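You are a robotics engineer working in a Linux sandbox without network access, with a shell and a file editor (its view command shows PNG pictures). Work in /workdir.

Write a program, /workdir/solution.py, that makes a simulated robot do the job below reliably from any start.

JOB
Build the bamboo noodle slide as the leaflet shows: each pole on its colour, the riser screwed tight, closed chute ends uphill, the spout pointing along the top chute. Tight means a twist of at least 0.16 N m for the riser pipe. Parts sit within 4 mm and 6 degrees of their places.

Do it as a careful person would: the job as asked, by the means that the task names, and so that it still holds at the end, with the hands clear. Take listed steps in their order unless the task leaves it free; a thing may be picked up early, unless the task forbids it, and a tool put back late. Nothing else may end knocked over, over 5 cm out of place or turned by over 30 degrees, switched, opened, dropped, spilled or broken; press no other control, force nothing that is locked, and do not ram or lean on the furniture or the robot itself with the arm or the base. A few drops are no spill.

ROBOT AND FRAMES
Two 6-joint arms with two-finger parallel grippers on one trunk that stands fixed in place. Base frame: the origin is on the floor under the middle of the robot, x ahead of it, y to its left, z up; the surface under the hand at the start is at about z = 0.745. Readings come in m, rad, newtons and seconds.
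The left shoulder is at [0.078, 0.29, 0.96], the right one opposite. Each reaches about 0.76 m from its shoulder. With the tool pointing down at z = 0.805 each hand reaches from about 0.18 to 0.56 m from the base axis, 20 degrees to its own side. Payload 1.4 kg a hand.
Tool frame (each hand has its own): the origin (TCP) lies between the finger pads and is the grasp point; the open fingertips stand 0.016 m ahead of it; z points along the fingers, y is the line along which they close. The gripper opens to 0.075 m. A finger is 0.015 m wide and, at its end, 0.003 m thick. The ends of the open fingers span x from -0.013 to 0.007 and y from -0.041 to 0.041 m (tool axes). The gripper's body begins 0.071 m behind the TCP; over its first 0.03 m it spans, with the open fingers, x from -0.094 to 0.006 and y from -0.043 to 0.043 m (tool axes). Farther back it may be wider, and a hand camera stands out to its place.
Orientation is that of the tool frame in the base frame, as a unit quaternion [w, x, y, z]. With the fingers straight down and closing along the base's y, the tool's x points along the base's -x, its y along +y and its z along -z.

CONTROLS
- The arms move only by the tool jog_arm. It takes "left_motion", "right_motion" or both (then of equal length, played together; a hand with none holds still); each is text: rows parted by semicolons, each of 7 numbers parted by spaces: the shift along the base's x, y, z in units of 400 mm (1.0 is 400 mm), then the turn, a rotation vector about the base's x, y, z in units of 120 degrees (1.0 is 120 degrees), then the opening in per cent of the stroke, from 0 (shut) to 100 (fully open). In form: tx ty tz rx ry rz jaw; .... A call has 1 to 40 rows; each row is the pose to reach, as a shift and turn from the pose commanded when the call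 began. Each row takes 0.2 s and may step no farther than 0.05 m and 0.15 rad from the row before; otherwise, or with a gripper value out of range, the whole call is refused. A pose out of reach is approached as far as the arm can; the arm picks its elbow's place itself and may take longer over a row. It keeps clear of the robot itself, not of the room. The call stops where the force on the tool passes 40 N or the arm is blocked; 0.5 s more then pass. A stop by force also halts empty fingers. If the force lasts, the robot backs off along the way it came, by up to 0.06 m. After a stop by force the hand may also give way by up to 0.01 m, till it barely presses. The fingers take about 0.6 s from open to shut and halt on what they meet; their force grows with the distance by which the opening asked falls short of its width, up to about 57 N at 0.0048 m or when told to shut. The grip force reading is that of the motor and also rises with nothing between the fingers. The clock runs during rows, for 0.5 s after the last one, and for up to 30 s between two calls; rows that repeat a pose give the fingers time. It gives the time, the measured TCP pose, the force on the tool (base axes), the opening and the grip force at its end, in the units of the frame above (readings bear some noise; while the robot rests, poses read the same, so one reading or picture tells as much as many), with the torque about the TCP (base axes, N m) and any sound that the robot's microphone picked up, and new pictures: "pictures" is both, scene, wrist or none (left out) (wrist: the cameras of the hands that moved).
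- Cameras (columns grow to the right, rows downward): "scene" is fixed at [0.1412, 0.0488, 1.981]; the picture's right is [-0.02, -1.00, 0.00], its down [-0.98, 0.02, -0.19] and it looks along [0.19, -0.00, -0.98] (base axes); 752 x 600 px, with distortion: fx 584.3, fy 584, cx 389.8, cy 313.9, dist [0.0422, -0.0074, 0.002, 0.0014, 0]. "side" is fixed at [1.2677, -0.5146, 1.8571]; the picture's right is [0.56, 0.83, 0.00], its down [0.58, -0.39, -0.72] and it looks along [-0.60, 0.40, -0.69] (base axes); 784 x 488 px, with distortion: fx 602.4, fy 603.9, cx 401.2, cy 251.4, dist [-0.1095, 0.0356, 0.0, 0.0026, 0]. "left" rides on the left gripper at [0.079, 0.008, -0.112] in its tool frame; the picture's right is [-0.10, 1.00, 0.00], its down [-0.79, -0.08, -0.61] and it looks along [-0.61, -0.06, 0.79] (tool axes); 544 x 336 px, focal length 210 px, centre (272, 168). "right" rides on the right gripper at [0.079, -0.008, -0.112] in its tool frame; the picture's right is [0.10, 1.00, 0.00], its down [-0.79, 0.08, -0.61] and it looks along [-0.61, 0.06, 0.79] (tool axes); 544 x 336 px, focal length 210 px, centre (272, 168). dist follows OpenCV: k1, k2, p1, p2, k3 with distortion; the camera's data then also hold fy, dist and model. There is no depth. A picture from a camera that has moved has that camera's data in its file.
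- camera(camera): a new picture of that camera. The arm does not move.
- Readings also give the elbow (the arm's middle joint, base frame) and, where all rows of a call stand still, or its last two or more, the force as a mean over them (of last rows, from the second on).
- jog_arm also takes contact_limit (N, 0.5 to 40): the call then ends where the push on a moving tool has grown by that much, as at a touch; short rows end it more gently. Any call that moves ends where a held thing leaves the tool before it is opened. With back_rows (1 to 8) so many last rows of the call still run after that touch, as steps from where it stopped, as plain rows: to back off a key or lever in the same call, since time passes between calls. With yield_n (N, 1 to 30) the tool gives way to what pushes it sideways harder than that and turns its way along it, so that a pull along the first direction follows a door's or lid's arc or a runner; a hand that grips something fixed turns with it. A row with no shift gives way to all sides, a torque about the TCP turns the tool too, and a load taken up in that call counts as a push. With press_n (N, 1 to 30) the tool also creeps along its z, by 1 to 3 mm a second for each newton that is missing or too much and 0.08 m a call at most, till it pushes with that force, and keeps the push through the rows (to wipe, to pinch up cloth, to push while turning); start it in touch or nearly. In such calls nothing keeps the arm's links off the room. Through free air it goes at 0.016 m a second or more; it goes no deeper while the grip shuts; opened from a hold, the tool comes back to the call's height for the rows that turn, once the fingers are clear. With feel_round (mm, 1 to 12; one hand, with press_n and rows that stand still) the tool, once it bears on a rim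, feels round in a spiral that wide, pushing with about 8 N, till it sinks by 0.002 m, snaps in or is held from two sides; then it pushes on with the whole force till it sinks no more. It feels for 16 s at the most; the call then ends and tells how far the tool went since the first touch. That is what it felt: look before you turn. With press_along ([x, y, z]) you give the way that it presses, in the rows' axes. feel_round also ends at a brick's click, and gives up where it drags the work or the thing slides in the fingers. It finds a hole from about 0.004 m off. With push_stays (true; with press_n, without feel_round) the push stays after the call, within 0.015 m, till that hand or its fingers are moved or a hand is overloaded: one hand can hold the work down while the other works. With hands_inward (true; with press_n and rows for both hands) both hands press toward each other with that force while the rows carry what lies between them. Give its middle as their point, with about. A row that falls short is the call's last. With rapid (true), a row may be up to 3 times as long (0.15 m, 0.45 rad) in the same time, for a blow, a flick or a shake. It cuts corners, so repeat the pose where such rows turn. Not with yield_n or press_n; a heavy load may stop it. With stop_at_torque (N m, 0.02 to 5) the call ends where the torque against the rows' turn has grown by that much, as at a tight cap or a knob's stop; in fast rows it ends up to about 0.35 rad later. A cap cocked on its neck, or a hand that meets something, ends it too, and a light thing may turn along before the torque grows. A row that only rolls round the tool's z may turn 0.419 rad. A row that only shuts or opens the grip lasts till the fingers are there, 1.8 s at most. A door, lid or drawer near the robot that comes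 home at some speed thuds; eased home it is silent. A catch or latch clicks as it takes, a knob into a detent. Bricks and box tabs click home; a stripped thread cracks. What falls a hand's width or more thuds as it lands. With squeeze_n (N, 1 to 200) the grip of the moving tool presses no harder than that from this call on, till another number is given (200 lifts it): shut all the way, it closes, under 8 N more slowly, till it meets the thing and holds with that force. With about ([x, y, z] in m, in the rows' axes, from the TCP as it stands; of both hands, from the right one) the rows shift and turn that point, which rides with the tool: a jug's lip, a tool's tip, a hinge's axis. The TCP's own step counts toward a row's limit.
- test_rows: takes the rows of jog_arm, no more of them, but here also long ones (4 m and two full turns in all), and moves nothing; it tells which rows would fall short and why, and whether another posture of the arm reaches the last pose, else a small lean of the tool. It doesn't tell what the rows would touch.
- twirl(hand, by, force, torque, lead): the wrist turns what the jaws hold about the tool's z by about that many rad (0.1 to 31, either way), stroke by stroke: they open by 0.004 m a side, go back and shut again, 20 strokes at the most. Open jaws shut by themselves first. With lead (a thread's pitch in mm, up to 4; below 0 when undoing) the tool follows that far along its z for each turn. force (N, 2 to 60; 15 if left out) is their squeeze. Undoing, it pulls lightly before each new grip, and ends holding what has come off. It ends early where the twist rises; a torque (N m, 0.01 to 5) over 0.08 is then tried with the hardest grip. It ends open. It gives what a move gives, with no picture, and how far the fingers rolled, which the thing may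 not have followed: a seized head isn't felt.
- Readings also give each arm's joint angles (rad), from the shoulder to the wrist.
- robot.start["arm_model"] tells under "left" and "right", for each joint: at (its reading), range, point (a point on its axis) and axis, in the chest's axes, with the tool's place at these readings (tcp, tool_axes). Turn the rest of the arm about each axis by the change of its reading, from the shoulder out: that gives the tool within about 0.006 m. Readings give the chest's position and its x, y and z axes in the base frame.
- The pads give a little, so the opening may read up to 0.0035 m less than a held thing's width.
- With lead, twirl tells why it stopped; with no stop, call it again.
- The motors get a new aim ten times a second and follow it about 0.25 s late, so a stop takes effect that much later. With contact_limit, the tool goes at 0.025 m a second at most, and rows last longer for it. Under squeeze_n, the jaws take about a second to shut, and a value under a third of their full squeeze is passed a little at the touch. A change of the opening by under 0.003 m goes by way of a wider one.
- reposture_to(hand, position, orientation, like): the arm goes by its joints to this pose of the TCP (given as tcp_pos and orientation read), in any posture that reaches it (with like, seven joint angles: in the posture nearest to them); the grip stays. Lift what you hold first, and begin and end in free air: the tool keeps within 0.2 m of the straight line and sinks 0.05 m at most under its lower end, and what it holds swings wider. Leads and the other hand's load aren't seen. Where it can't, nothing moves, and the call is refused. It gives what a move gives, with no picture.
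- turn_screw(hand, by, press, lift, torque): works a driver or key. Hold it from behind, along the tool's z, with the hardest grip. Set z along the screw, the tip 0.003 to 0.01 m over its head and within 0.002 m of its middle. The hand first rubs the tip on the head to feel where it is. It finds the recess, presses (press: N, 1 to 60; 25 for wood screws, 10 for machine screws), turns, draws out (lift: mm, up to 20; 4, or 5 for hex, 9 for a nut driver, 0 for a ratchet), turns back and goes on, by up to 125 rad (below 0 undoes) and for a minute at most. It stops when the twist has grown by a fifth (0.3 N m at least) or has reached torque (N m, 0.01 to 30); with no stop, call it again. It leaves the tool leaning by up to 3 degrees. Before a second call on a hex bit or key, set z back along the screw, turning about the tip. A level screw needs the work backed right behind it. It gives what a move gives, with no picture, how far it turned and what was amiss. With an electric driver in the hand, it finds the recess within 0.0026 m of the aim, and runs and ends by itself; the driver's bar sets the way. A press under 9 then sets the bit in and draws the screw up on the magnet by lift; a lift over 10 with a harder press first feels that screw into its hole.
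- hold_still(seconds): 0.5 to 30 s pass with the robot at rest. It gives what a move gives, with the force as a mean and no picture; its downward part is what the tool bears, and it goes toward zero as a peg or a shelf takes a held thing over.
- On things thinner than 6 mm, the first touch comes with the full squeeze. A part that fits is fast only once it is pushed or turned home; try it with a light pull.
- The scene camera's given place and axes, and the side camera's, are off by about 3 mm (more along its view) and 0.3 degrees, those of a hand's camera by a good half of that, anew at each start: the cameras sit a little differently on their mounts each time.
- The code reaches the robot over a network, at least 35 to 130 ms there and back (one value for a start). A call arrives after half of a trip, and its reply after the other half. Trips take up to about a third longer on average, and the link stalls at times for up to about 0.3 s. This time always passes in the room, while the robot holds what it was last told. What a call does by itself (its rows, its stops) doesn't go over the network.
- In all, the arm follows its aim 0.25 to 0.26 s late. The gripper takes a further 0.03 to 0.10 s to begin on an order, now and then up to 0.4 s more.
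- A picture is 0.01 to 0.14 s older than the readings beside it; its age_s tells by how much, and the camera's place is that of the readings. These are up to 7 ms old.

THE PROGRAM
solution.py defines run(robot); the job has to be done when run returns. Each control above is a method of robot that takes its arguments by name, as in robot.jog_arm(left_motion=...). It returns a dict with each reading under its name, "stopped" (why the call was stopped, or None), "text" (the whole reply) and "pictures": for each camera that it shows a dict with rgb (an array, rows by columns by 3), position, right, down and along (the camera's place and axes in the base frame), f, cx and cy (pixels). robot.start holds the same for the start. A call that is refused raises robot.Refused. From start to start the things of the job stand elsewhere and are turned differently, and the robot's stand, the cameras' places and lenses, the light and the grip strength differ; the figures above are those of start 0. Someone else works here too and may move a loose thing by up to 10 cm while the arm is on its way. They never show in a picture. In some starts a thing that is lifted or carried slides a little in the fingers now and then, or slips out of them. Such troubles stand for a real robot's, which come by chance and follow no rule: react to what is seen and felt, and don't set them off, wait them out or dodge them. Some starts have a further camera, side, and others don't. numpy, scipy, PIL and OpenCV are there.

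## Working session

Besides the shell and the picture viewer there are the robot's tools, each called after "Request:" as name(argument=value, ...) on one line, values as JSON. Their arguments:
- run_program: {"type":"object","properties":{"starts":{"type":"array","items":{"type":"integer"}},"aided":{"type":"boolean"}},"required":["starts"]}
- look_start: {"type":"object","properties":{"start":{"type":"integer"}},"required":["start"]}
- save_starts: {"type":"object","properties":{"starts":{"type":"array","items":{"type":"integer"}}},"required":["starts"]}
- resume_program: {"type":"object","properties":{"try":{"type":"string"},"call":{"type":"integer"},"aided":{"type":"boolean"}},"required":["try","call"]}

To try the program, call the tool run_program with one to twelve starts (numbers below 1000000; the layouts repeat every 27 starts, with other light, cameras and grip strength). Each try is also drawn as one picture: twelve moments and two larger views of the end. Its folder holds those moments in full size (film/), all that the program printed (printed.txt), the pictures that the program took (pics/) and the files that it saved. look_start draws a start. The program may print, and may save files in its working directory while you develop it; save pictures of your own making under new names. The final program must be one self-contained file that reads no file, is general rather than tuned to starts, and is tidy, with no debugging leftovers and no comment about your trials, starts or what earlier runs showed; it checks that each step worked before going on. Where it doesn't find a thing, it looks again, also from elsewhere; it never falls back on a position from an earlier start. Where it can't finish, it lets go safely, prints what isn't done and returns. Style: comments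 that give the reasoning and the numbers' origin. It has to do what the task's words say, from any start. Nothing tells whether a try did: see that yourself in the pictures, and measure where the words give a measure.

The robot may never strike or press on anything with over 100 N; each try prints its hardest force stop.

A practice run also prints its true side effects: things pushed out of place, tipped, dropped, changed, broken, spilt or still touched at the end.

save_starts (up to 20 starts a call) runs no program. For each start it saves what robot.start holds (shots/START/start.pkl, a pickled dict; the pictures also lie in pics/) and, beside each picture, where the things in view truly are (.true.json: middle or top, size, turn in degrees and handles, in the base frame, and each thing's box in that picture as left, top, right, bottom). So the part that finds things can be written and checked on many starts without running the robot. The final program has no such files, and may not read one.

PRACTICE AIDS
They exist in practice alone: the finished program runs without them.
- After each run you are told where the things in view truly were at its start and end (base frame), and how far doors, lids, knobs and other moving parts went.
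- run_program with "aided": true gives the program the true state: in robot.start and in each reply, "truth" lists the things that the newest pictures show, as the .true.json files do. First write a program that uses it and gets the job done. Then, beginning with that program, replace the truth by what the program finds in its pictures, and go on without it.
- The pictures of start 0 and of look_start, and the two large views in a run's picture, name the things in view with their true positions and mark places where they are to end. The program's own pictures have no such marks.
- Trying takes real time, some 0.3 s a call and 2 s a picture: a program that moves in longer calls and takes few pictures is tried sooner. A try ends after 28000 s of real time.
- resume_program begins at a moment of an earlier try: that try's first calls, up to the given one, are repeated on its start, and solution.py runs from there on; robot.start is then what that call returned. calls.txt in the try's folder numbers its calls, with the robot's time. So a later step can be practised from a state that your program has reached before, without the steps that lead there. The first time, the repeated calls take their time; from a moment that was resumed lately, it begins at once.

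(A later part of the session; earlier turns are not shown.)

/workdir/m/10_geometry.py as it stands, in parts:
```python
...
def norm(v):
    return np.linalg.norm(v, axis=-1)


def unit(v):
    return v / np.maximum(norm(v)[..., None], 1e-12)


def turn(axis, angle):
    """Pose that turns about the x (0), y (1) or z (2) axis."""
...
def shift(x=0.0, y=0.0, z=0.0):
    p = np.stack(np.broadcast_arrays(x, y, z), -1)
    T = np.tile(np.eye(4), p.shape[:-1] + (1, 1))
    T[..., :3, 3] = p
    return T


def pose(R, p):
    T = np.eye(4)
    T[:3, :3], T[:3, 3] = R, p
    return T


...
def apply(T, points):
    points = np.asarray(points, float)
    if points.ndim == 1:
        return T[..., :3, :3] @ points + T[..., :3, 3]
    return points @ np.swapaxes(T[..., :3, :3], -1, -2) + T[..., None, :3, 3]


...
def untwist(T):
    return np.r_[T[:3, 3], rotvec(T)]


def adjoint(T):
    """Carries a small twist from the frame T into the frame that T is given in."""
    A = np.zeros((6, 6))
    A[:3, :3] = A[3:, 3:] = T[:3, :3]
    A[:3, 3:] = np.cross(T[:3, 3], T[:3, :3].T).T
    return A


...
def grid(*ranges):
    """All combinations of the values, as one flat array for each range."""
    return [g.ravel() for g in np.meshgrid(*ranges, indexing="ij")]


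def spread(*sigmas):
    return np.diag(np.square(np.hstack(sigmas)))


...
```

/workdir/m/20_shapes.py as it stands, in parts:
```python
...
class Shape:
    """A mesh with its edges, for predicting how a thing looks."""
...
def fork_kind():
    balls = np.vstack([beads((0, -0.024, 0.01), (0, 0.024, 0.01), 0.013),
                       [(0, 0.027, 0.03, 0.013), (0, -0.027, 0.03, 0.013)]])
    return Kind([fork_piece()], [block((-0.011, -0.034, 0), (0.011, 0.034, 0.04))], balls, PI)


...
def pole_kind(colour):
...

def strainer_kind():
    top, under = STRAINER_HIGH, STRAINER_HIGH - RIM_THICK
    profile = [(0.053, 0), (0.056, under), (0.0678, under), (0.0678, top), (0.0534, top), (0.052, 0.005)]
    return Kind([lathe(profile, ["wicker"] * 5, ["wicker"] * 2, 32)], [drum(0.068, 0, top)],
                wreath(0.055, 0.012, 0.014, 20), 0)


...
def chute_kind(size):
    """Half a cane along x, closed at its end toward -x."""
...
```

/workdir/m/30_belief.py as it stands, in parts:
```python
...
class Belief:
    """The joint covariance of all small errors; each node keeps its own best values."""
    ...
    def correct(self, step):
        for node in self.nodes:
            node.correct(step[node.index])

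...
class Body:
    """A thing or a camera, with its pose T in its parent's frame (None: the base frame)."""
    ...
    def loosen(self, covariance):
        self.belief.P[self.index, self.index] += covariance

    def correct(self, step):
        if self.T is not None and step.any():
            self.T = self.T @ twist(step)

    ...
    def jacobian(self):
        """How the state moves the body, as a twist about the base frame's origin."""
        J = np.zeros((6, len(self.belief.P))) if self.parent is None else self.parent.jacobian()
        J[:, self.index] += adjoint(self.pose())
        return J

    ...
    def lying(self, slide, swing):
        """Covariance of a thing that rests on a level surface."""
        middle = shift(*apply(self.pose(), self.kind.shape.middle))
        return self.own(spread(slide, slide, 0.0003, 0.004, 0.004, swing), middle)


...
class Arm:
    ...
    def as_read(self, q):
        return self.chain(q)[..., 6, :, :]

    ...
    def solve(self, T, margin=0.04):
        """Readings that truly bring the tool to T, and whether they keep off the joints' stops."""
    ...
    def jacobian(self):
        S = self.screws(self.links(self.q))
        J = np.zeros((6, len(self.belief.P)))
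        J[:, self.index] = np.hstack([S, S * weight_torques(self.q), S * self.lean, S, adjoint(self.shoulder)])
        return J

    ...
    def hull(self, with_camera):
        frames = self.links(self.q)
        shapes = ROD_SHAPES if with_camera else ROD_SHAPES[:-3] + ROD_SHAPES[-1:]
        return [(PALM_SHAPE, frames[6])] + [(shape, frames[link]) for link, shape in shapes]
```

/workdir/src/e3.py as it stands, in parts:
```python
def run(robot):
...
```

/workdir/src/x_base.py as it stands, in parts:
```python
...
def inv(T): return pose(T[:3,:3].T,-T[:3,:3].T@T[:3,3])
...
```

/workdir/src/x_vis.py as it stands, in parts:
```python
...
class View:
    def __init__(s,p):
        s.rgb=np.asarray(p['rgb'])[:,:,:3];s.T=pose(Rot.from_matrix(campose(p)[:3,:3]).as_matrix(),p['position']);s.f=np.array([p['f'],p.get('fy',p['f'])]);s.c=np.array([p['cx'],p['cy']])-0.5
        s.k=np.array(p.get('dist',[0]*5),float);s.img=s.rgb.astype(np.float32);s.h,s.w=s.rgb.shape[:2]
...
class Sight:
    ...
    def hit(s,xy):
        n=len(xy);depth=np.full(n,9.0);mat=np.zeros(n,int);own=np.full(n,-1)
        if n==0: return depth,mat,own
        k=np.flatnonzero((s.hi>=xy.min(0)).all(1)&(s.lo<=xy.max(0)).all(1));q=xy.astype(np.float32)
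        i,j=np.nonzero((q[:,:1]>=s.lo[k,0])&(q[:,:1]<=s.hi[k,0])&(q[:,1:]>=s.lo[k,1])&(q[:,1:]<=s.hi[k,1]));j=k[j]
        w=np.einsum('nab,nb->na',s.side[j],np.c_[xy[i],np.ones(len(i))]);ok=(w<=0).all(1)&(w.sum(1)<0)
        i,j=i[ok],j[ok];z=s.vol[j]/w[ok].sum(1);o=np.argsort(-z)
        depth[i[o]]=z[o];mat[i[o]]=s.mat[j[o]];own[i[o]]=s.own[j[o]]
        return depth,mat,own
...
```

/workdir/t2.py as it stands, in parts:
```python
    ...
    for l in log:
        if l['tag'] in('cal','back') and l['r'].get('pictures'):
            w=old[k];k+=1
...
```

```bash
cd /workdir/m && cat > 40_sight.py <<'E'
# ------------------------------------------------------------------------------------------- sight

COLOUR_TABLE = np.array([c or (0, 0, 99, 99, -99, 99) for c in COLOURS.values()], np.float32)


def likeness(tint, paint):
    """How well colours fit materials, from 0 to 1; dark pixels are noisier and get more room."""
    c = COLOUR_TABLE[paint]
    grain = 0.0006 * np.exp(-2 * tint[..., 2])
    off = np.maximum(np.maximum(c[..., 4] - tint[..., 2], tint[..., 2] - c[..., 5]), 0) / 0.15
    d2 = ((tint[..., 0] - c[..., 0]) ** 2 / (c[..., 2] ** 2 + grain)
          + (tint[..., 1] - c[..., 1]) ** 2 / (c[..., 3] ** 2 + 2 * grain) + off ** 2)
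    return 1 / (1 + (d2 / 4) ** 2)


def sample(image, uv):
    flat = uv.reshape(-1, 2).astype(np.float32)
    rows = np.pad(flat, ((0, 1024 - len(flat) % 1024), (0, 0))).reshape(-1, 1024, 2)
    values = cv2.remap(image, rows, None, cv2.INTER_LINEAR, borderMode=cv2.BORDER_REPLICATE)
    return values.reshape((-1,) + image.shape[2:])[:len(flat)].reshape(uv.shape[:-1] + image.shape[2:])


def given_pose(picture):
    axes = np.array([picture["right"], picture["down"], picture["along"]], float).T
    return pose(Rotation.from_matrix(axes).as_matrix(), picture["position"])


class View:
    """One picture, freed of lens distortion."""

    def __init__(self, picture, camera):
        self.camera, self.T = camera, camera.pose()
        self.f = np.array([picture["f"], picture.get("fy", picture["f"])], float)
        self.c = np.array([picture["cx"], picture["cy"]], float) - 0.5
        self.rgb = np.asarray(picture["rgb"], np.float32)[:, :, :3].copy()
        self.size = np.array(self.rgb.shape[1::-1])
        if np.any(picture.get("dist")):
            K = np.array([[self.f[0], 0, self.c[0]], [0, self.f[1], self.c[1]], [0, 0, 1]])
            maps = cv2.initUndistortRectifyMap(K, np.array(picture["dist"], float), None, K,
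                                               self.rgb.shape[1::-1], cv2.CV_32FC1)
            self.rgb = cv2.remap(self.rgb, *maps, cv2.INTER_CUBIC).clip(0, 255)
        self.robot = []                        # the robot's own shapes as they stood

    def pixels(self, P):
        return P[..., :2] / np.maximum(P[..., 2:], 1e-3) * self.f + self.c

    def shows(self, P, border=3):
        uv = self.pixels(P)
        return (P[..., 2] > 0.02) & (uv > border).all(-1) & (uv < self.size - 1 - border).all(-1)

    def tint(self, rgb):
        L = np.log(rgb + 4) - self.camera.grey
        return np.stack([L[..., 0] - L[..., 1], L[..., 1] - L[..., 2], L[..., 1]], -1)


class Rays:
    """Tells what lies behind a pixel, given shapes and their poses in the base frame."""

    def __init__(self, view, things):
        self.view, back = view, inv(view.T)
        triangles, paint, owner = [], [], []
        for i, (shape, T) in enumerate(things):
            T = back @ T
            facing = shape.normals @ inv(T)[:3, 3] > shape.levels
            triangles.append(apply(T, shape.points)[shape.faces[facing]])
            paint.append(shape.paint[facing])
            owner.append(np.full(facing.sum(), i))
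        t = np.vstack(triangles)
        uv = t[..., :2] / np.maximum(t[..., 2:], 1e-4) * view.f + view.c
        lo, hi = uv.min(1), uv.max(1)
        k = (t[..., 2].max(1) > 0.02) & (hi > 0).all(1) & (lo < view.size - 1).all(1)
        t, self.paint, self.owner = t[k], np.concatenate(paint)[k], np.concatenate(owner)[k]
        self.lo, self.hi = lo[k].astype(np.float32), hi[k].astype(np.float32)
        self.walls = np.cross(t[:, [1, 2, 0]], t[:, [2, 0, 1]])
        self.volume = (t[:, 0] * self.walls[:, 0]).sum(1)

    def nearest(self, uv, i, j):
        """Depth, material and owner at the pixels, trying pixel i with triangle j."""
        depth, paint, owner = np.full(len(uv), 9.0), np.full(len(uv), ANY), np.full(len(uv), -1)
        ray = np.c_[(uv - self.view.c) / self.view.f, np.ones(len(uv))]
        w = np.einsum("nab,nb->na", self.walls[j], ray[i])
        inside = (w.max(1) <= 0) & (w.sum(1) < 0)
        z = self.volume[j[inside]] / w[inside].sum(1)
        order = np.argsort(-z)
        i, j = i[inside][order], j[inside][order]
        depth[i], paint[i], owner[i] = z[order], self.paint[j], self.owner[j]
        return depth, paint, owner

    def at(self, uv):
        k = np.flatnonzero((self.hi >= uv.min(0)).all(1) & (self.lo <= uv.max(0)).all(1))
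        u, v = uv.astype(np.float32).T[:, :, None]
        i, j = np.nonzero((u >= self.lo[k, 0]) & (u <= self.hi[k, 0]) & (v >= self.lo[k, 1]) & (v <= self.hi[k, 1]))
        return self.nearest(uv, i, k[j])

    def image(self, step):
        """The same for every step-th pixel of the whole picture."""
        w, h = (self.view.size + step - 1) // step
        lo = np.ceil(self.lo / step).clip(0, [w, h]).astype(int)
        span = np.maximum(np.floor(self.hi / step).clip(-1, [w - 1, h - 1]).astype(int) - lo + 1, 0)
        count = span.prod(1)
        j = np.repeat(np.arange(len(lo)), count)
        row, column = np.divmod(np.arange(len(j)) - (np.cumsum(count) - count)[j], span[j, 0])
        v, u = grid(np.arange(h), np.arange(w))
        found = self.nearest(np.c_[u, v] * float(step), (lo[j, 1] + row) * w + lo[j, 0] + column, j)
        return [a.reshape(h, w) for a in found]


class Trace:
    """The visible edges of one shape in one view, and the picture's edges that may be theirs.

    Its seven unknowns are the shape's twist in the camera's frame and a swelling of its outline,
    which bloom and blur cause and which must not pass for a change of distance."""

    SPACING = 3.0

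    def __init__(self, rays, me, shape, T):
        self.view = view = rays.view
        T = inv(view.T) @ T
        facing = (shape.normals @ inv(T)[:3, 3] > shape.levels)[shape.sides]
        ends = apply(T, shape.points)[shape.edges[(facing[:, 0] != facing[:, 1]) | (facing[:, 0] & shape.sharp)]]
        a, b = ends[:, 0], ends[:, 1]
        steps = norm(np.cross(a, b)) / np.maximum((a[:, 2] + b[:, 2]) / 2, 0.04) ** 2 * view.f[0] / self.SPACING
        steps = np.minimum(steps, 150) * (np.maximum(a[:, 2], b[:, 2]) > 0.02)
        total = np.cumsum(steps)
        marks = np.arange(0.5, steps.sum())
        k = np.searchsorted(total, marks)
        P = b[k] + (a[k] - b[k]) * ((total[k] - marks) / steps[k])[:, None]
        inside = view.shows(P)
        P, k = P[inside], k[inside]
        self.count = len(P)
        if not self.count:
            return
        uv = view.pixels(P)
        n = unit(view.pixels(P + 1e-4 * unit(b[k] - a[k])) - uv)[:, ::-1] * [-1, 1]
        beside = uv + n * np.array([-0.15, 0.15, -1.6, 1.6])[:, None, None]
        depth, paint, owner = (x.reshape(4, -1) for x in rays.at(beside.reshape(-1, 2)))
        mine = owner == me
        masked = (paint == ROBOT) & ~mine & (depth < P[:, 2] + 0.01)
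        ok = (depth[:2].min(0) > P[:, 2] - 0.0015) & mine[:2].any(0) & ~masked.any(0)
        P, self.uv, self.n, self.paint, mine = P[ok], uv[ok], n[ok], paint[2:, ok], mine[:, ok]
        self.count = len(P)
        if not self.count:
            return
        # A crease between faces of one colour may be lit alike on both sides: its lack proves nothing.
        self.telling = self.paint[0] != self.paint[1]
        g = np.c_[self.n * view.f / P[:, 2:], -(self.n * view.f * P[:, :2]).sum(1) / P[:, 2] ** 2]
        self.J = np.c_[g, np.cross(P, g), mine[0] * 1.0 - mine[1]]
        # Noise of half a pixel, and the models are good to about half a millimetre.
        self.weight = np.where(self.telling, 1, 0.4) / (0.5 ** 2 + (0.0005 * view.f[0] / P[:, 2]) ** 2)
        # What all edges of a thing share does not average out.
        middle = P.mean(0)
        A = adjoint(shift(*middle))
        self.floor = np.diag([0.0] * 6 + [0.25 ** 2])
        self.floor[:6, :6] = A @ spread([0.0002 + 0.12 * middle[2] / view.f[0]] * 3, [0.0015] * 3) @ A.T

    def scan(self, reach):
        """Finds the three best edges across each point that have the right colours on both sides."""
        self.reach = reach
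        t = np.arange(-2 * math.ceil(reach) - 5, 2 * math.ceil(reach) + 6) / 2
        line = self.uv[:, None] + self.n[:, None] * t[:, None]
        aside = self.n[:, None, ::-1] * [1, -1]
        colour = sum(sample(self.view.rgb, line + aside * s) for s in (-1, 0, 1)) / 3
        slope = norm(colour[:, 5:-3] - colour[:, 3:-5])
        before, here, after = slope[:, :-2], slope[:, 1:-1], slope[:, 2:]
        tint = self.view.tint(colour)
        fit = ((0.08 + 0.92 * likeness(tint[:, 1:-9], self.paint[0][:, None]))
               * (0.08 + 0.92 * likeness(tint[:, 9:-1], self.paint[1][:, None])))
        sharp = np.clip((here / (colour[:, 5:-5].mean(2) + 25) - 0.03) / 0.13, 0, 1)
        score = sharp * fit * ((here >= before) & (here > after))
        best = np.argsort(-score * np.exp(-(t[5:-5] / reach) ** 2 / 2), 1)[:, :3]
        offset = t[5:-5] + 0.25 * (before - after) / np.minimum(before - 2 * here + after, -1e-6)
        self.score = np.take_along_axis(score, best, 1)
        self.offset = np.take_along_axis(offset, best, 1).clip(-99, 99)

    def equations(self, y, blur):
        pull = self.score / (1 + ((self.offset - (self.J @ y)[:, None]) / blur) ** 2) ** 2
        target = (pull * self.offset).sum(1) / (pull.sum(1) + 1e-9)
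        weighted = self.J.T * (pull.max(1) * self.weight / max(1, blur))
        return weighted @ self.J, weighted @ target

    def confirmed(self, y):
        """How many points that ought to show as edges do, and how many there are."""
        close = np.exp(-((self.offset - (self.J @ y)[:, None]) / 1.3) ** 2)
        return (np.minimum(2.5 * self.score, 1) * close).max(1)[self.telling].sum(), self.telling.sum()


def align(traces, jacobians, P, taken, reach):
    """One round of fitting: from the prior covariance P and the step taken so far to the whole step.

    Returns that step, the loss of covariance, and each trace's own seven unknowns."""
    A = np.vstack([np.pad(J, ((0, 1), (0, 0))) for J in jacobians])
    blocks = [slice(k, k + 7) for k in range(0, len(A), 7)]
    S = A @ P @ A.T
    for trace, b in zip(traces, blocks):
        S[b, b] += trace.floor
        doubt = np.sqrt(((trace.J @ S[b, b]) * trace.J).sum(1).mean())
        trace.scan(np.clip(2.5 * doubt + 1, 2, reach))
    before, y, H, g = A @ taken, np.zeros(len(A)), np.zeros_like(S), np.zeros(len(A))
    for share in (0.6, 0.45, 0.33, 0.24, 0.17, 0.12, 0.1):
        for trace, b in zip(traces, blocks):
            H[b, b], g[b] = trace.equations(y[b], max(share * trace.reach, 0.9))
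        M = np.eye(len(A)) + H @ S
        k = np.linalg.solve(M, g + H @ before)
        y = S @ k - before
    AP = A @ P
    return AP.T @ k, AP.T @ np.linalg.solve(M, H) @ AP, [y[b] for b in blocks]


E
cat > 50_world.py <<'E'
# ------------------------------------------------------------------------------------------- world

BENCH_SHAPE = Shape(box((0.15, -0.7, 0.7), (0.85, 1.0, TABLE_Z), "bench"))
SHELF = (-0.2, -0.42, TABLE_Z), (0.16, 0.42, 0.895)      # the arms stand on it
SHELF_SHAPE = Shape(box(*SHELF, "robot"))


class World:
    """The robot and the things around it, as far as they are known."""

    def __init__(self, start):
        self.belief = belief = Belief()
        self.arms = [Arm(belief, "left"), Arm(belief, "right")]
        self.read(start)
        self.cameras = {}
        for name, picture in start["pictures"].items():
            camera = self.cameras[name] = Body(belief, name)
            camera.grey, camera.greys, camera.looks = None, [], 0
            arm = {a.name: a for a in self.arms}.get(name)
            if arm:
                mount = inv(arm.as_read(arm.q)) @ given_pose(picture)
                camera.put(arm, arm.pose() @ mount, spread([0.002] * 3, [0.003] * 3))
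                arm.camera = camera
            else:
                camera.put(None, given_pose(picture), spread(0.003, 0.003, 0.005, [0.004] * 3))
        self.board, self.rack, self.leaflet, self.riser, self.tub, self.strainer, self.spout = (
            Body(belief, name, kind()) for name, kind in (
                ("board", board_kind), ("rack", rack_kind), ("leaflet", leaflet_kind), ("riser", riser_kind),
                ("tub", tub_kind), ("strainer", strainer_kind), ("spout", spout_kind)))
        self.poles = {c: Body(belief, c + " pole", pole_kind(c)) for c in PEGS}
        self.chutes = {s: Body(belief, s + " chute", chute_kind(s)) for s in CHUTE_LONG}
        self.forks = [Body(belief, "fork", fork_kind()) for _ in PEGS]
        self.things = [self.board, self.rack, self.leaflet, self.riser, self.tub, self.strainer, self.spout,
                       *self.poles.values(), *self.chutes.values(), *self.forks]

    def read(self, reply):
        for arm in self.arms:
            arm.read(reply)

    def other(self, arm):
        return self.arms[arm is self.arms[0]]

    def known(self, but=()):
        return [b for b in self.things if b.T is not None and b not in but]

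    def robot_shapes(self, camera):
        fingers = [f for arm in self.arms for f in arm.fingers()]
        return fingers + [s for arm in self.arms for s in arm.hull(arm is not camera.parent)]

    def rays(self, view, first):
        return Rays(view, first + view.robot + [(BENCH_SHAPE, np.eye(4)), (SHELF_SHAPE, np.eye(4))])

    def scenery(self, but=()):
        return [(b.kind.shape, b.pose()) for b in self.known(but)]

    def balance(self, view):
        """Learns the camera's colour for the bench: the commonest near-grey where it should be."""
        bare = self.rays(view, self.scenery()).image(6)[1] == BENCH
        L = np.log(cv2.blur(view.rgb, (3, 3))[::6, ::6][bare] + 4)
        chroma, middle = -np.diff(L), np.zeros(2)
        for width in (0.22, 0.12, 0.07):
            near = (norm(chroma - middle) < width) & (L[:, 1] > 3.6) & (L[:, 1] < 5.2)
            if near.sum() < 30:
                break
            middle = np.median(chroma[near], 0)
        else:
            level = np.percentile(L[near, 1], 60)
            view.camera.greys.append((near.sum(), level + middle[0], level, level - middle[1]))
        greys = np.array(view.camera.greys or [(1, 4.4, 4.4, 4.4)])
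        view.camera.grey = np.average(greys[:, 1:], 0, greys[:, 0]).astype(np.float32)

    def view(self, name, picture):
        view = View(picture, self.cameras[name])
        view.robot = self.robot_shapes(view.camera)
        if len(view.camera.greys) < 8:
            self.balance(view)
        return view

    def observe(self, view):
        """Corrects the whole belief by a picture of the present moment."""
        camera, belief, bodies = view.camera, self.belief, self.known()
        taken = np.zeros(len(belief.P))
        camera.looks += 1
        reach, doubted = 30, set()
        for last in (False, False, False, True):
            view.T, view.robot = camera.pose(), self.robot_shapes(camera)
            shapes = self.scenery()
            rays = self.rays(view, shapes)
            nodes = list(enumerate(bodies))
            if camera.parent and camera.looks <= 4:
                # Its own fingers show how a hand's camera sits on its mount.
                first = len(bodies) + 2 * self.arms.index(camera.parent)
                nodes += [(first, camera.parent), (first + 1, camera.parent)]
            pairs = [(node, Trace(rays, i, *(shapes + view.robot)[i])) for i, node in nodes if node not in doubted]
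            pairs = [(node, trace) for node, trace in pairs if trace.count >= 8]
            if not pairs:
                return view
            back, moves = adjoint(inv(view.T)), camera.jacobian()
            step, loss, ys = align([t for _, t in pairs], [back @ (node.jacobian() - moves) for node, _ in pairs],
                                   belief.P, taken, reach)
            belief.correct(step - taken)
            taken = step
            widest = max(trace.reach for _, trace in pairs)
            reach = max(2, widest / 3)
            for (node, trace), y in zip(pairs, ys):
                hits, count = trace.confirmed(y)
                view.seen = getattr(view, "seen", {})
                view.seen[node] = hits, count
            failed = {node for node, _ in pairs if node in bodies and view.seen[node][0] < 0.3 * view.seen[node][1]}
            if widest < 4:
                if not failed:
                    break
                doubted |= failed
        belief.P -= loss
        belief.P = (belief.P + belief.P.T) / 2
        view.T, view.traces = camera.pose(), pairs
        return view


E
cd /workdir && cat > dev.py <<'E'
import glob,pickle,json,time,sys
for f in sorted(glob.glob('/workdir/m/[1-8]*.py')): exec(compile(open(f).read(),f,'exec'))
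exec(open('/workdir/aid.py').read())
def loadstart(s): return pickle.load(open(f'/workdir/shots/{s}/start.pkl','rb'))
def truth(s):
    T={}
    for f in glob.glob(f'/workdir/shots/{s}/pics/*.true.json'):
        for t in json.load(open(f))['things']: T[(t['name'],tuple(t['centre']))]=t
    return list(T.values())
def sheet(ims,cols,out='/workdir/v/m.png'):
    h=max(i.shape[0] for i in ims);w=max(i.shape[1] for i in ims);W=np.zeros((h*((len(ims)+cols-1)//cols),w*cols,3),np.uint8)
    for k,i in enumerate(ims): W[k//cols*h:k//cols*h+i.shape[0],k%cols*w:k%cols*w+i.shape[1]]=i
    cv2.imwrite(out,W)
E
cat > aid.py <<'E'
np.set_printoptions(precision=4,suppress=True,linewidth=170)
def overlay(w,view,sc=2,text=''):
    im=cv2.resize((255*(view.rgb[:,:,::-1]/255)**.7).astype(np.uint8),None,fx=sc,fy=sc,interpolation=cv2.INTER_CUBIC)
    sh=w.scenery();rays=w.rays(view,sh)
    for i,(s,T) in enumerate(sh):
        t=Trace(rays,i,s,T)
        if t.count:
            t.scan(2);ok=(np.minimum(2.5*t.score,1)*np.exp(-(t.offset/1.3)**2)).max(1)>.4
            for u,o,tl in zip(t.uv,ok,t.telling): cv2.circle(im,tuple(int(v) for v in((u+.5)*sc-.5)*16),12,(255,255,0) if o else (255,0,255) if tl else (160,160,160),-1,cv2.LINE_AA,4)
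    cv2.putText(im,text,(4,14),0,.5,(0,255,255),1)
    return im
def true_poses(w,tr):
    """upright things only"""
    out={};k=0
    for t in tr:
        n=t['name'];c=t['centre'];a=t['yaw']*DEG;z=t['foot_top_z'][0]
        if n=='slide board': out[w.board]=shift(c[0],c[1],.763)@turn(2,a+PI/2)@shift(-.008)
        elif 'pole' in n: out[w.poles[n.split()[0]]]=shift(c[0],c[1],z)
        elif n=='chute fork': out[w.forks[k]]=shift(c[0],c[1],z)@turn(2,a);k+=1
        elif 'chute' in n: out[w.chutes[n.split()[0]]]=shift(c[0],c[1],z)@turn(2,a)
        elif 'spout' in n: out[w.spout]=shift(c[0],c[1],z)@turn(2,a)@shift(-.0265)
        elif 'tub' in n: out[w.tub]=shift(c[0],c[1],z)
    return out
def from_truth(w,tr):
    P=true_poses(w,tr)
    if all(p in P for p in w.poles.values()):
        d=P[w.poles['blue']][:3,3]+P[w.poles['yellow']][:3,3]-P[w.poles['white']][:3,3]-P[w.poles['black']][:3,3]
        c=sum(P[w.poles[k]][:3,3] for k in('blue','yellow','white','black'))/4
        P[w.rack]=shift(c[0],c[1],TABLE_Z)@turn(2,math.atan2(d[1],d[0])-PI/2);P[w.riser]=P[w.rack]@shift(.03,0,.02)
    for b,T in P.items(): b.put(None,T,np.zeros((6,6)));b.loosen(b.lying(.001,.01))
    return P
E
cat > t.py <<'E'
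exec(open('dev.py').read())
ims=[]
for run in('005_start21','005_start4','005_start8'):
  L=pickle.load(open(f'runs/{run}/log.pkl','rb'));st=L[0]['r'];w=World(st);P=from_truth(w,st['truth'])
  for n,e in enumerate(L):
    r=e['r']
    if 'left_joint angles' in r: w.read(r)
    for c,p in (r.get('pictures') or {}).items():
        t0=time.time();v=w.view(c,p);T0=v.T;w.observe(v);d=untwist(inv(T0)@v.T)
        s=getattr(v,'seen',{})
        if n<14 or n%5==0: print(run[4:],n,c,'%.2fs'%(time.time()-t0),(d[:3]*1e3).round(1),(d[3:]/DEG).round(2),' '.join('%s:%d/%d'%(b.name[:4],h,k) for b,(h,k) in s.items() if k>25))
        if run=='005_start21' and n in(0,2,3): ims.append(overlay(w,v,1.6,c))
  a=w.arms[0];print(a.errors.reshape(5,6)*1e3)
  print(' '.join('%s %s'%(b.name[:4],(untwist(inv(T)@b.pose())[:3]*1e3).round(1)) for b,T in P.items()))
sheet(ims[:6],2)
E
python3 t.py
```

```text
start21 0 scene 0.14s [1.9 1.3 2.7] [ 0.2  -0.04 -0.2 ] boar:472/507 rack:57/65 rise:15/26 tub:31/44 spou:29/37 red :29/49 whit:44/53 blue:36/48 blac:32/53 yell:39/49 shor:97/106 medi:121/132 long:131/148 fork:33/36 fork:35/37 fork:33/36 fork:33/35 fork:21/36
start21 0 right 0.26s [-1.1  3.   3.2] [0.53 0.26 2.67] boar:470/551 rack:29/32 tub:75/82 spou:41/56 red :24/30 shor:99/122 medi:104/140 long:84/94 fork:25/31 fork:19/34 righ:68/97
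start21 0 left 0.31s [-12.2 -10.3   1.1] [-3.54  0.81 -2.23] boar:455/516 rack:37/41 rise:45/74 tub:137/162 spou:37/57 red :46/58 whit:67/83 blue:55/64 blac:65/83 yell:56/62 shor:146/186 medi:126/173 long:173/209 fork:41/46 fork:45/49 fork:27/55 left:77/98
start21 0 side 0.16s [0.7 1.7 0.3] [ 0.12 -0.11 -0.15] boar:197/218 rack:50/56 tub:56/65 spou:27/41 red :26/42 whit:38/47 blue:35/44 blac:32/46 yell:30/44 shor:43/76 medi:23/50 fork:35/40 fork:30/32 fork:24/28 fork:37/39 fork:37/39
start21 2 left 0.09s [ 3.1  0.4 -2.7] [-0.01 -0.38 -0.18] boar:308/345 shor:113/132 medi:152/223 long:137/161 left:82/97
start21 3 left 0.18s [ 0.5 -0.   0.4] [0.03 0.01 0.05] boar:508/570 rack:28/31 rise:18/41 tub:168/196 spou:33/48 red :32/42 whit:48/53 blac:53/63 shor:103/164 medi:115/157 long:153/190 fork:36/45 fork:38/43 fork:19/44 left:76/96
start21 4 left 0.09s [-0.  -0.1 -0.1] [ 0.01 -0.08  0.05] boar:503/560 rack:35/38 rise:26/51 tub:168/194 spou:32/48 red :35/41 whit:46/51 blue:48/56 blac:53/65 shor:107/170 medi:123/158 long:158/191 fork:36/44 fork:36/42 fork:19/43 left:67/88
start21 5 left 0.08s [0.  0.1 0.1] [ 0.05  0.01 -0.05] boar:500/558 rack:38/45 rise:26/52 tub:164/186 spou:32/48 red :33/42 whit:48/53 blue:48/56 blac:51/63 shor:104/168 medi:122/156 long:158/188 fork:36/42 fork:36/43 fork:20/44
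start21 6 left 0.07s [0.1 0.  0.1] [ 0.01  0.02 -0.01] boar:524/585 rack:41/45 rise:27/53 tub:160/187 spou:32/48 red :34/42 whit:48/53 blue:49/58 blac:52/64 shor:110/169 medi:119/157 long:156/189 fork:34/42 fork:38/43 fork:20/44
start21 7 left 0.07s [ 0. -0.  0.] [ 0.01 -0.   -0.  ] boar:536/600 rack:40/45 rise:29/52 tub:160/186 spou:33/48 red :33/41 whit:47/53 blue:48/57 blac:54/65 shor:102/166 medi:113/156 long:154/190 fork:36/42 fork:37/43 fork:19/43
start21 8 left 0.08s [ 0. -0. -0.] [ 0.02 -0.01  0.01] boar:505/563 rack:29/32 rise:19/39 tub:161/189 spou:33/48 red :35/46 whit:45/49 blac:56/68 shor:102/167 medi:121/158 long:161/191 fork:37/44 fork:37/43 fork:20/45
start21 9 left 0.10s [ 0.1  0.3 -0.2] [-0.3  -0.21  0.12] boar:556/619 rack:20/26 tub:166/190 medi:35/42 fork:40/44 fork:21/27 fork:15/29
start21 10 left 0.04s [ 0.7 -0.  -0.1] [-0.06  0.14 -0.12] boar:548/605 tub:158/184 medi:23/34 fork:38/44 fork:19/27 fork:13/29
start21 11 left 0.05s [-0.4 -0.1  0. ] [ 0.01 -0.24  0.1 ] boar:544/611 rack:19/26 tub:168/192 medi:26/35 fork:38/44 fork:18/27 fork:13/29
start21 12 left 0.05s [ 0.3  0.1 -0.1] [-0.08  0.08 -0.04] boar:555/606 tub:160/182 medi:27/34 fork:39/44 fork:14/28
start21 13 left 0.05s [-0.1 -0.1  0. ] [ 0.01 -0.06  0.05] boar:557/611 rack:21/26 tub:167/191 medi:28/36 fork:41/45 fork:19/27 fork:14/28
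start21 15 left 0.05s [-0.1  0.   0. ] [-0.02 -0.04  0.02] boar:559/621 tub:171/192 medi:32/45 fork:41/44 fork:19/27 fork:14/29
start21 20 left 0.09s [-0.   0.1 -0.5] [ 0.1  -0.04 -0.08] boar:631/701 shor:82/93 medi:65/101 long:98/120
start21 25 left 0.05s [ 0.1  0.  -0.1] [ 0.    0.01 -0.  ] boar:623/700 shor:84/92 medi:73/99 long:93/114
start21 30 left 0.24s [0.6 0.8 1. ] [-0.06  0.22  0.02] boar:535/575 rack:57/63 rise:29/31 tub:108/123 spou:7/29 red :76/87 whit:51/65 blue:83/93 blac:26/34 yell:116/129 shor:93/129 medi:83/122 long:122/198 fork:48/57 fork:57/60
start21 35 left 0.04s [-0.3  0.7  0. ] [-0.34 -0.21  0.07] boar:515/574 tub:74/91 fork:34/40
start21 40 left 0.08s [0.4 0.3 0.7] [-0.24 -0.06  0.09] boar:371/418 blue:19/28 fork:24/31
[[  1.8355   2.0032   8.5568 -59.0422 -15.4319 -38.6795]
 [  0.       0.7596   0.3786   7.7609  10.1215   0.    ]
 [ -1.0399   0.       0.       0.5836  -1.408   -2.1373]
 [  0.9355  -0.246   -0.3369  -0.59     0.6432  -0.6458]
 [-10.9545  -1.0142   2.2992   2.2352 -12.4162  -0.1468]]
boar [ 0.7 -0.6  0.9] medi [-0.5  0.4 -0.2] shor [-0.3 -0.3 -0.3] long [-0.2  0.8 -0.3] red  [ 0.3 -0.1  0.3] fork [ 0.5 -0.3 -0.1] blue [-0.5 -0.4 -0.1] fork [-0.2 -0.3 -0. ] whit [-0.1  0.3  0.1] fork [ 0.1  0.  -0.3] yell [-1.   1.   0.3] fork [-0.2 -0.1  0. ] blac [ 0.2 -0.1 -0.3] fork [ 0.3 -0.  -0.2] spou [-0.1  0.2 -0.2] tub [-0.2  1.2  0.6] rack [-0.1 -0.1 -0.2] rise [-0.1  1.   0.2]
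start4 0 scene 0.18s [-3.3  0.1 -2.3] [-0.03 -0.3   0.19] boar:203/227 rack:24/34 tub:53/64 spou:18/26 red :17/33 whit:32/38 blue:22/36 blac:18/39 yell:28/39 shor:75/91 medi:98/116 long:121/129 fork:27/32
start4 0 right 0.22s [ 1.1 -6.4  2.8] [-3.16  0.01  0.74] boar:562/655 rack:28/36 tub:72/74 spou:41/58 red :33/47 blue:41/52 shor:32/48 medi:68/97 fork:37/40 fork:35/42 fork:41/46 righ:61/100
start4 0 left 0.31s [6.9 2.9 1.5] [ 1.09 -2.03  3.09] boar:556/607 rack:26/33 rise:30/54 tub:145/166 red :43/56 whit:47/65 blue:43/50 blac:64/85 yell:45/56 shor:93/170 medi:155/165 long:158/177 fork:27/29 fork:36/42 fork:33/38 fork:51/54 left:77/94
start4 0 side 0.12s [-0.1  1.3  0. ] [-0.08  0.02 -0.08] boar:297/335 rack:41/46 rise:15/32 tub:57/68 spou:24/32 red :26/39 whit:50/58 blue:31/40 blac:45/53 yell:28/38 shor:78/118 medi:113/168 long:157/185 fork:25/30 fork:23/26 fork:30/34 fork:39/41 fork:43/44
start4 2 left 0.13s [-0.2  0.5  0.2] [-0.18 -0.24 -0.  ] boar:513/561 tub:171/199 spou:10/27 shor:93/107 medi:150/213 fork:27/30 left:82/94
start4 3 left 0.23s [-0.8  1.5 -0.7] [-0.14  0.25  0.11] boar:397/425 rack:24/28 rise:44/62 whit:44/58 blue:1/30 blac:18/31 yell:93/105 shor:180/207 medi:91/156 fork:39/44 fork:14/26 left:55/59
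start4 4 left 0.08s [-0.1  0.3 -0.2] [0.04 0.08 0.05] boar:347/368 rack:37/40 rise:44/63 whit:51/66 blue:68/86 blac:22/35 yell:92/106 shor:172/205 medi:90/155 fork:42/48 fork:14/27 left:58/63
start4 5 left 0.07s [-0.1  0.1 -0. ] [ 0. -0. -0.] boar:347/379 rack:50/56 rise:46/63 whit:50/64 blue:70/89 blac:19/32 yell:95/106 shor:182/210 medi:82/153 fork:42/47
start4 6 left 0.07s [-0.  0. -0.] [0.   0.   0.01] boar:339/368 rack:50/57 rise:45/63 whit:49/63 blue:68/88 blac:18/32 yell:94/106 shor:179/206 medi:91/155 fork:42/47
start4 7 left 0.07s [-0.1  0.  -0. ] [-0.  0.  0.] boar:376/416 rack:50/56 rise:44/63 whit:48/62 blue:71/90 blac:18/32 yell:91/106 shor:179/207 medi:87/155 fork:43/49 fork:25/29
start4 8 left 0.12s [-0.  0.  0.] [0. 0. 0.] boar:383/419 rack:26/30 rise:44/62 whit:39/54 blue:3/36 blac:17/31 yell:94/107 shor:181/207 medi:90/155 fork:36/43
start4 9 left 0.13s [ 0.  -0.   0.2] [ 0.08  0.1  -0.03] boar:533/572 rack:22/27 tub:148/171 red :22/28 whit:49/66 blac:49/56 shor:79/150 medi:166/213 long:155/177 fork:33/36 fork:33/39 fork:34/37 fork:41/46
start4 10 left 0.07s [0.1 0.1 0.1] [-0.    0.08 -0.04] boar:536/573 rack:22/26 tub:149/170 red :26/32 whit:50/64 blac:46/56 shor:83/149 medi:169/214 long:149/179 fork:33/35 fork:30/37 fork:30/35 fork:41/48
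start4 11 left 0.13s [-0.5 -0.3 -0.3] [ 0.02 -0.23  0.18] boar:523/560 tub:144/169 spou:22/33 red :19/27 whit:46/62 blac:42/52 shor:81/149 medi:172/213 long:157/175 fork:33/37 fork:30/38 fork:29/33 fork:40/46
start4 12 left 0.13s [0.2 0.2 0.3] [-0.05  0.16 -0.13] boar:535/570 tub:150/169 spou:20/28 red :26/34 whit:48/66 blac:43/52 shor:82/151 medi:166/211 long:158/182 fork:34/37 fork:32/39 fork:33/35 fork:41/47
start4 13 left 0.07s [-0.3 -0.3 -0.2] [ 0.07 -0.09  0.12] boar:529/571 rack:21/27 tub:151/168 spou:21/29 red :19/28 whit:47/64 blac:44/56 shor:81/149 medi:170/213 long:163/178 fork:33/36 fork:35/41 fork:33/36 fork:40/45
start4 15 left 0.07s [-0.2 -0.2 -0.2] [ 0.04 -0.09  0.1 ] boar:533/571 rack:21/26 tub:149/170 spou:19/27 red :21/30 whit:48/65 blac:43/55 shor:87/151 medi:173/213 long:161/176 fork:33/36 fork:30/39 fork:34/36 fork:40/46
start4 20 left 0.08s [-0.3  1.   1.8] [-0.09  0.32 -0.2 ] boar:522/586 rack:24/28 blue:36/40 yell:42/44 shor:32/38 fork:48/52
start4 25 left 0.05s [-0.1  0.1  0.1] [-0.02  0.01 -0.05] boar:524/598 blue:33/38 yell:42/44 shor:28/36 fork:47/51
start4 30 left 0.04s [0.7 0.9 0.6] [-0.23  0.24 -0.06] boar:387/426 rack:27/36 tub:39/45 spou:19/29 red :20/34 whit:24/41 blue:46/57 fork:32/39 fork:26/32 fork:30/36
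start4 35 left 0.14s [0.5 0.4 0.4] [ 0.08  0.22 -0.31] boar:596/644 rise:24/28 tub:160/175 red :43/56 whit:64/79 blue:51/57 blac:68/76 yell:64/73 shor:93/116 medi:128/210 long:192/251 fork:33/38 fork:30/37 fork:42/50
start4 40 left 0.17s [0.4 0.4 0.4] [ 0.    0.22 -0.11] boar:587/667 tub:141/155 red :61/75 whit:68/83 blue:72/82 blac:32/41 yell:142/162 shor:187/247 medi:117/144 long:126/141 fork:41/49 fork:39/44 fork:49/53
[[  7.1508   4.6057   3.0256  15.5957  22.0676  67.5093]
 [  0.       0.5668   0.5819   7.1913   9.3397   0.    ]
 [ -0.7275   0.       0.      -0.1181  -1.0448  -1.4794]
 [  1.6847  -0.2124  -0.3036  -0.8531  -1.2485   0.0958]
 [  4.9598  -0.6845  -0.5143   2.9744 -12.4228   0.072 ]]
boar [ 0.1 -0.2  1.1] medi [ 0.5 -0.  -0.1] shor [ 0.6 -0.5 -0.3] long [ 0.6  0.8 -0.3] red  [-0.1 -0.3  0.2] fork [-0.3  0.3 -0.1] blue [-0.3  0.3  0.1] fork [ 0.1  0.  -0.1] whit [ 0.1 -0.3  0.1] fork [0.4 0.3 0.1] yell [-0.2  0.2  0.4] fork [-0.2 -0.3 -0.1] blac [ 0.3 -0.7 -0.3] fork [ 0.3  0.3 -0.3] spou [ 0.  -0.2 -0.1] tub [-0.4  1.1  0.5] rack [ 0.2 -0.7 -0.5] rise [-0.7  0.  -0.2]
start8 0 scene 0.15s [ 0.   2.9 -4.4] [-0.06  0.01 -0.18] boar:368/407 rack:65/76 rise:24/41 tub:54/61 spou:28/37 red :37/50 whit:52/58 blue:37/56 blac:53/63 yell:47/59 shor:32/34 medi:62/75 long:111/145 fork:34/39 fork:38/39 fork:24/32 fork:27/30 fork:37/39
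start8 0 right 0.17s [8.8 3.  1.2] [0.91 0.22 2.23] boar:303/389 tub:66/102 fork:30/33 fork:26/33 fork:31/35 fork:31/35 righ:50/100
start8 0 left 0.25s [ 0.1  0.8 -0.6] [-0.93  1.46  1.18] boar:570/655 rack:33/46 rise:19/34 tub:175/194 spou:29/41 red :53/70 whit:52/80 blue:86/105 blac:61/93 yell:62/78 shor:123/163 medi:169/186 long:211/221 fork:17/38 fork:44/58 left:73/95
start8 0 side 0.12s [-0.7  2.2  0.9] [ 0.08 -0.08  0.04] boar:323/363 rack:59/65 rise:23/41 tub:55/66 spou:30/39 red :30/40 whit:50/57 blue:37/49 blac:54/62 yell:37/52 shor:80/128 medi:141/174 long:133/153 fork:36/37 fork:41/43 fork:38/40 fork:42/43
start8 2 left 0.12s [-0.8  0.4  0.8] [-0.02 -0.15 -0.  ] boar:510/589 tub:171/210 shor:91/97 medi:175/194 fork:27/36 fork:15/45 left:75/93
start8 3 left 0.22s [0.7 0.9 0.6] [-0.13  0.06 -0.05] boar:319/401 rack:20/28 rise:40/51 whit:40/57 blue:9/36 yell:93/112 shor:197/255 medi:77/129 fork:44/49 fork:26/61 left:59/63
start8 4 left 0.08s [0.1 0.2 0.1] [-0.01  0.02  0.04] boar:289/347 rack:28/39 rise:43/54 whit:44/63 blue:49/75 yell:96/117 shor:199/251 medi:83/136 fork:43/50 fork:25/61 left:61/66
start8 5 left 0.07s [-0.1 -0.1 -0.1] [-0.    0.   -0.01] boar:281/337 rack:44/56 rise:43/54 whit:47/64 blue:58/79 yell:102/123 shor:198/252 medi:81/130 fork:42/50 fork:26/60
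start8 6 left 0.08s [-0.1 -0.1  0. ] [ 0.    0.01 -0.02] boar:256/324 rack:45/55 rise:43/53 whit:46/65 blue:60/77 yell:106/130 shor:197/253 medi:85/136 fork:39/48 fork:25/60
start8 7 left 0.07s [-0.1 -0.1 -0.1] [ 0.    0.   -0.03] boar:287/378 rack:44/54 rise:41/52 whit:43/63 blue:56/73 yell:105/126 shor:198/252 medi:87/133 fork:42/49 fork:27/60
start8 8 left 0.13s [ 0.1 -0.1  0.1] [ 0.   -0.02  0.01] boar:321/398 rack:23/31 rise:41/52 whit:41/59 blue:11/43 yell:102/123 shor:193/250 medi:81/134 fork:40/48 fork:24/60
start8 9 left 0.12s [0.1 0.1 0.4] [ 0.05 -0.    0.01] boar:530/602 rack:21/30 rise:17/32 tub:142/170 spou:23/30 red :29/45 whit:42/65 blac:48/67 shor:111/146 medi:172/207 long:100/110 fork:14/28 fork:28/37 fork:40/51 fork:24/52
start8 10 left 0.07s [0.1 0.  0.1] [-0.03  0.06 -0.  ] boar:532/601 rack:24/31 rise:17/29 tub:151/174 spou:23/30 red :28/44 whit:43/63 blac:49/66 shor:113/149 medi:182/208 long:101/109 fork:16/29 fork:28/35 fork:40/50 fork:24/55
start8 11 left 0.07s [-0.5 -0.2 -0.5] [ 0.01 -0.19  0.04] boar:526/607 rack:21/31 rise:16/36 tub:142/166 spou:22/29 red :22/40 whit:42/62 blac:46/67 shor:112/146 medi:178/208 long:99/109 fork:14/31 fork:26/34 fork:38/48 fork:22/55
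start8 12 left 0.07s [0.4 0.2 0.2] [-0.04  0.14 -0.12] boar:536/610 rack:25/31 rise:18/36 tub:142/171 spou:23/29 red :23/39 whit:39/61 blac:43/65 shor:112/146 medi:172/205 long:99/109 fork:16/31 fork:26/34 fork:37/49 fork:25/56
start8 13 left 0.07s [-0.3 -0.4 -0.2] [ 0.1  -0.13  0.14] boar:536/608 rack:20/30 rise:15/30 tub:145/168 spou:22/29 red :23/36 whit:42/63 blac:48/66 shor:111/148 medi:184/207 long:100/108 fork:13/29 fork:23/34 fork:40/51 fork:25/54
start8 15 left 0.07s [-0.1 -0.   0.1] [-0.01 -0.   -0.  ] boar:536/602 rack:22/30 tub:145/168 spou:22/29 red :23/35 whit:45/62 blac:50/67 shor:112/148 medi:180/210 long:96/105 fork:12/28 fork:27/36 fork:40/51 fork:27/58
start8 20 left 0.11s [ 0.3 -0.2  0.7] [-0.1  -0.04  0.07] boar:465/514 rack:24/32 whit:45/65 blue:71/88 blac:17/27 yell:80/105 shor:111/152 fork:49/59 fork:25/56
start8 25 left 0.07s [0.1 0.1 0.2] [-0.04 -0.03  0.05] boar:467/518 rack:23/27 whit:45/65 blue:69/90 blac:17/26 yell:80/103 shor:115/146 fork:48/57 fork:24/57
start8 30 left 0.04s [-0.  -0.6  0. ] [-0.03 -0.06  0.18] boar:380/431 rack:30/40 tub:37/40 red :21/36 whit:24/39 blue:41/57 blac:20/31 fork:10/28 fork:25/30 fork:39/45 fork:17/45
start8 35 left 0.15s [0.4 0.3 0.4] [ 0.01  0.23 -0.25] boar:602/695 rise:20/28 tub:146/164 spou:31/39 red :36/53 whit:59/78 blue:47/55 blac:59/74 yell:56/73 shor:108/114 medi:130/203 long:143/155 fork:12/27 fork:43/58
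start8 40 left 0.15s [0.1 0.4 0.6] [-0.09  0.23 -0.12] boar:585/718 rack:19/29 tub:124/138 spou:33/42 red :60/80 whit:50/70 blue:71/89 blac:17/26 yell:99/115 shor:199/258 medi:150/180 long:68/85 fork:16/40 fork:35/43 fork:57/73
[[ -7.4304  -6.3472   6.2885   8.1913 -30.6131  -9.4837]
 [  0.       0.5267   0.5729   8.1063  10.3025   0.    ]
 [ -0.2288   0.       0.       0.1569  -0.8669  -1.7191]
 [  1.7472  -0.0126  -0.2693  -1.0669  -1.4537  -1.2785]
 [  4.1705  -1.2969   1.0005   1.3732  -3.5244  -0.1866]]
boar [-0.2  0.5  1.2] medi [-0.1  0.1 -0.1] shor [ 0.1 -0.6 -0.2] long [ 0.2  1.5 -0.3] red  [0.3 0.  0.3] fork [-0.2 -0.2 -0.3] blue [0.4 0.8 0.2] fork [-0.2  0.2 -0.1] whit [ 0.7 -0.   0.1] fork [ 0.   0.1 -0.1] yell [-0.5 -0.1  0.4] fork [ 0.  -0.5  0.1] blac [ 1.  -0.8 -0.3] fork [-0.7 -0.5 -0.3] spou [ 0.  -0.5 -0.3] tub [-0.   0.1  0.3] rack [ 0.5 -0.2 -0.5] rise [-0.1 -0.2 -0. ]
```

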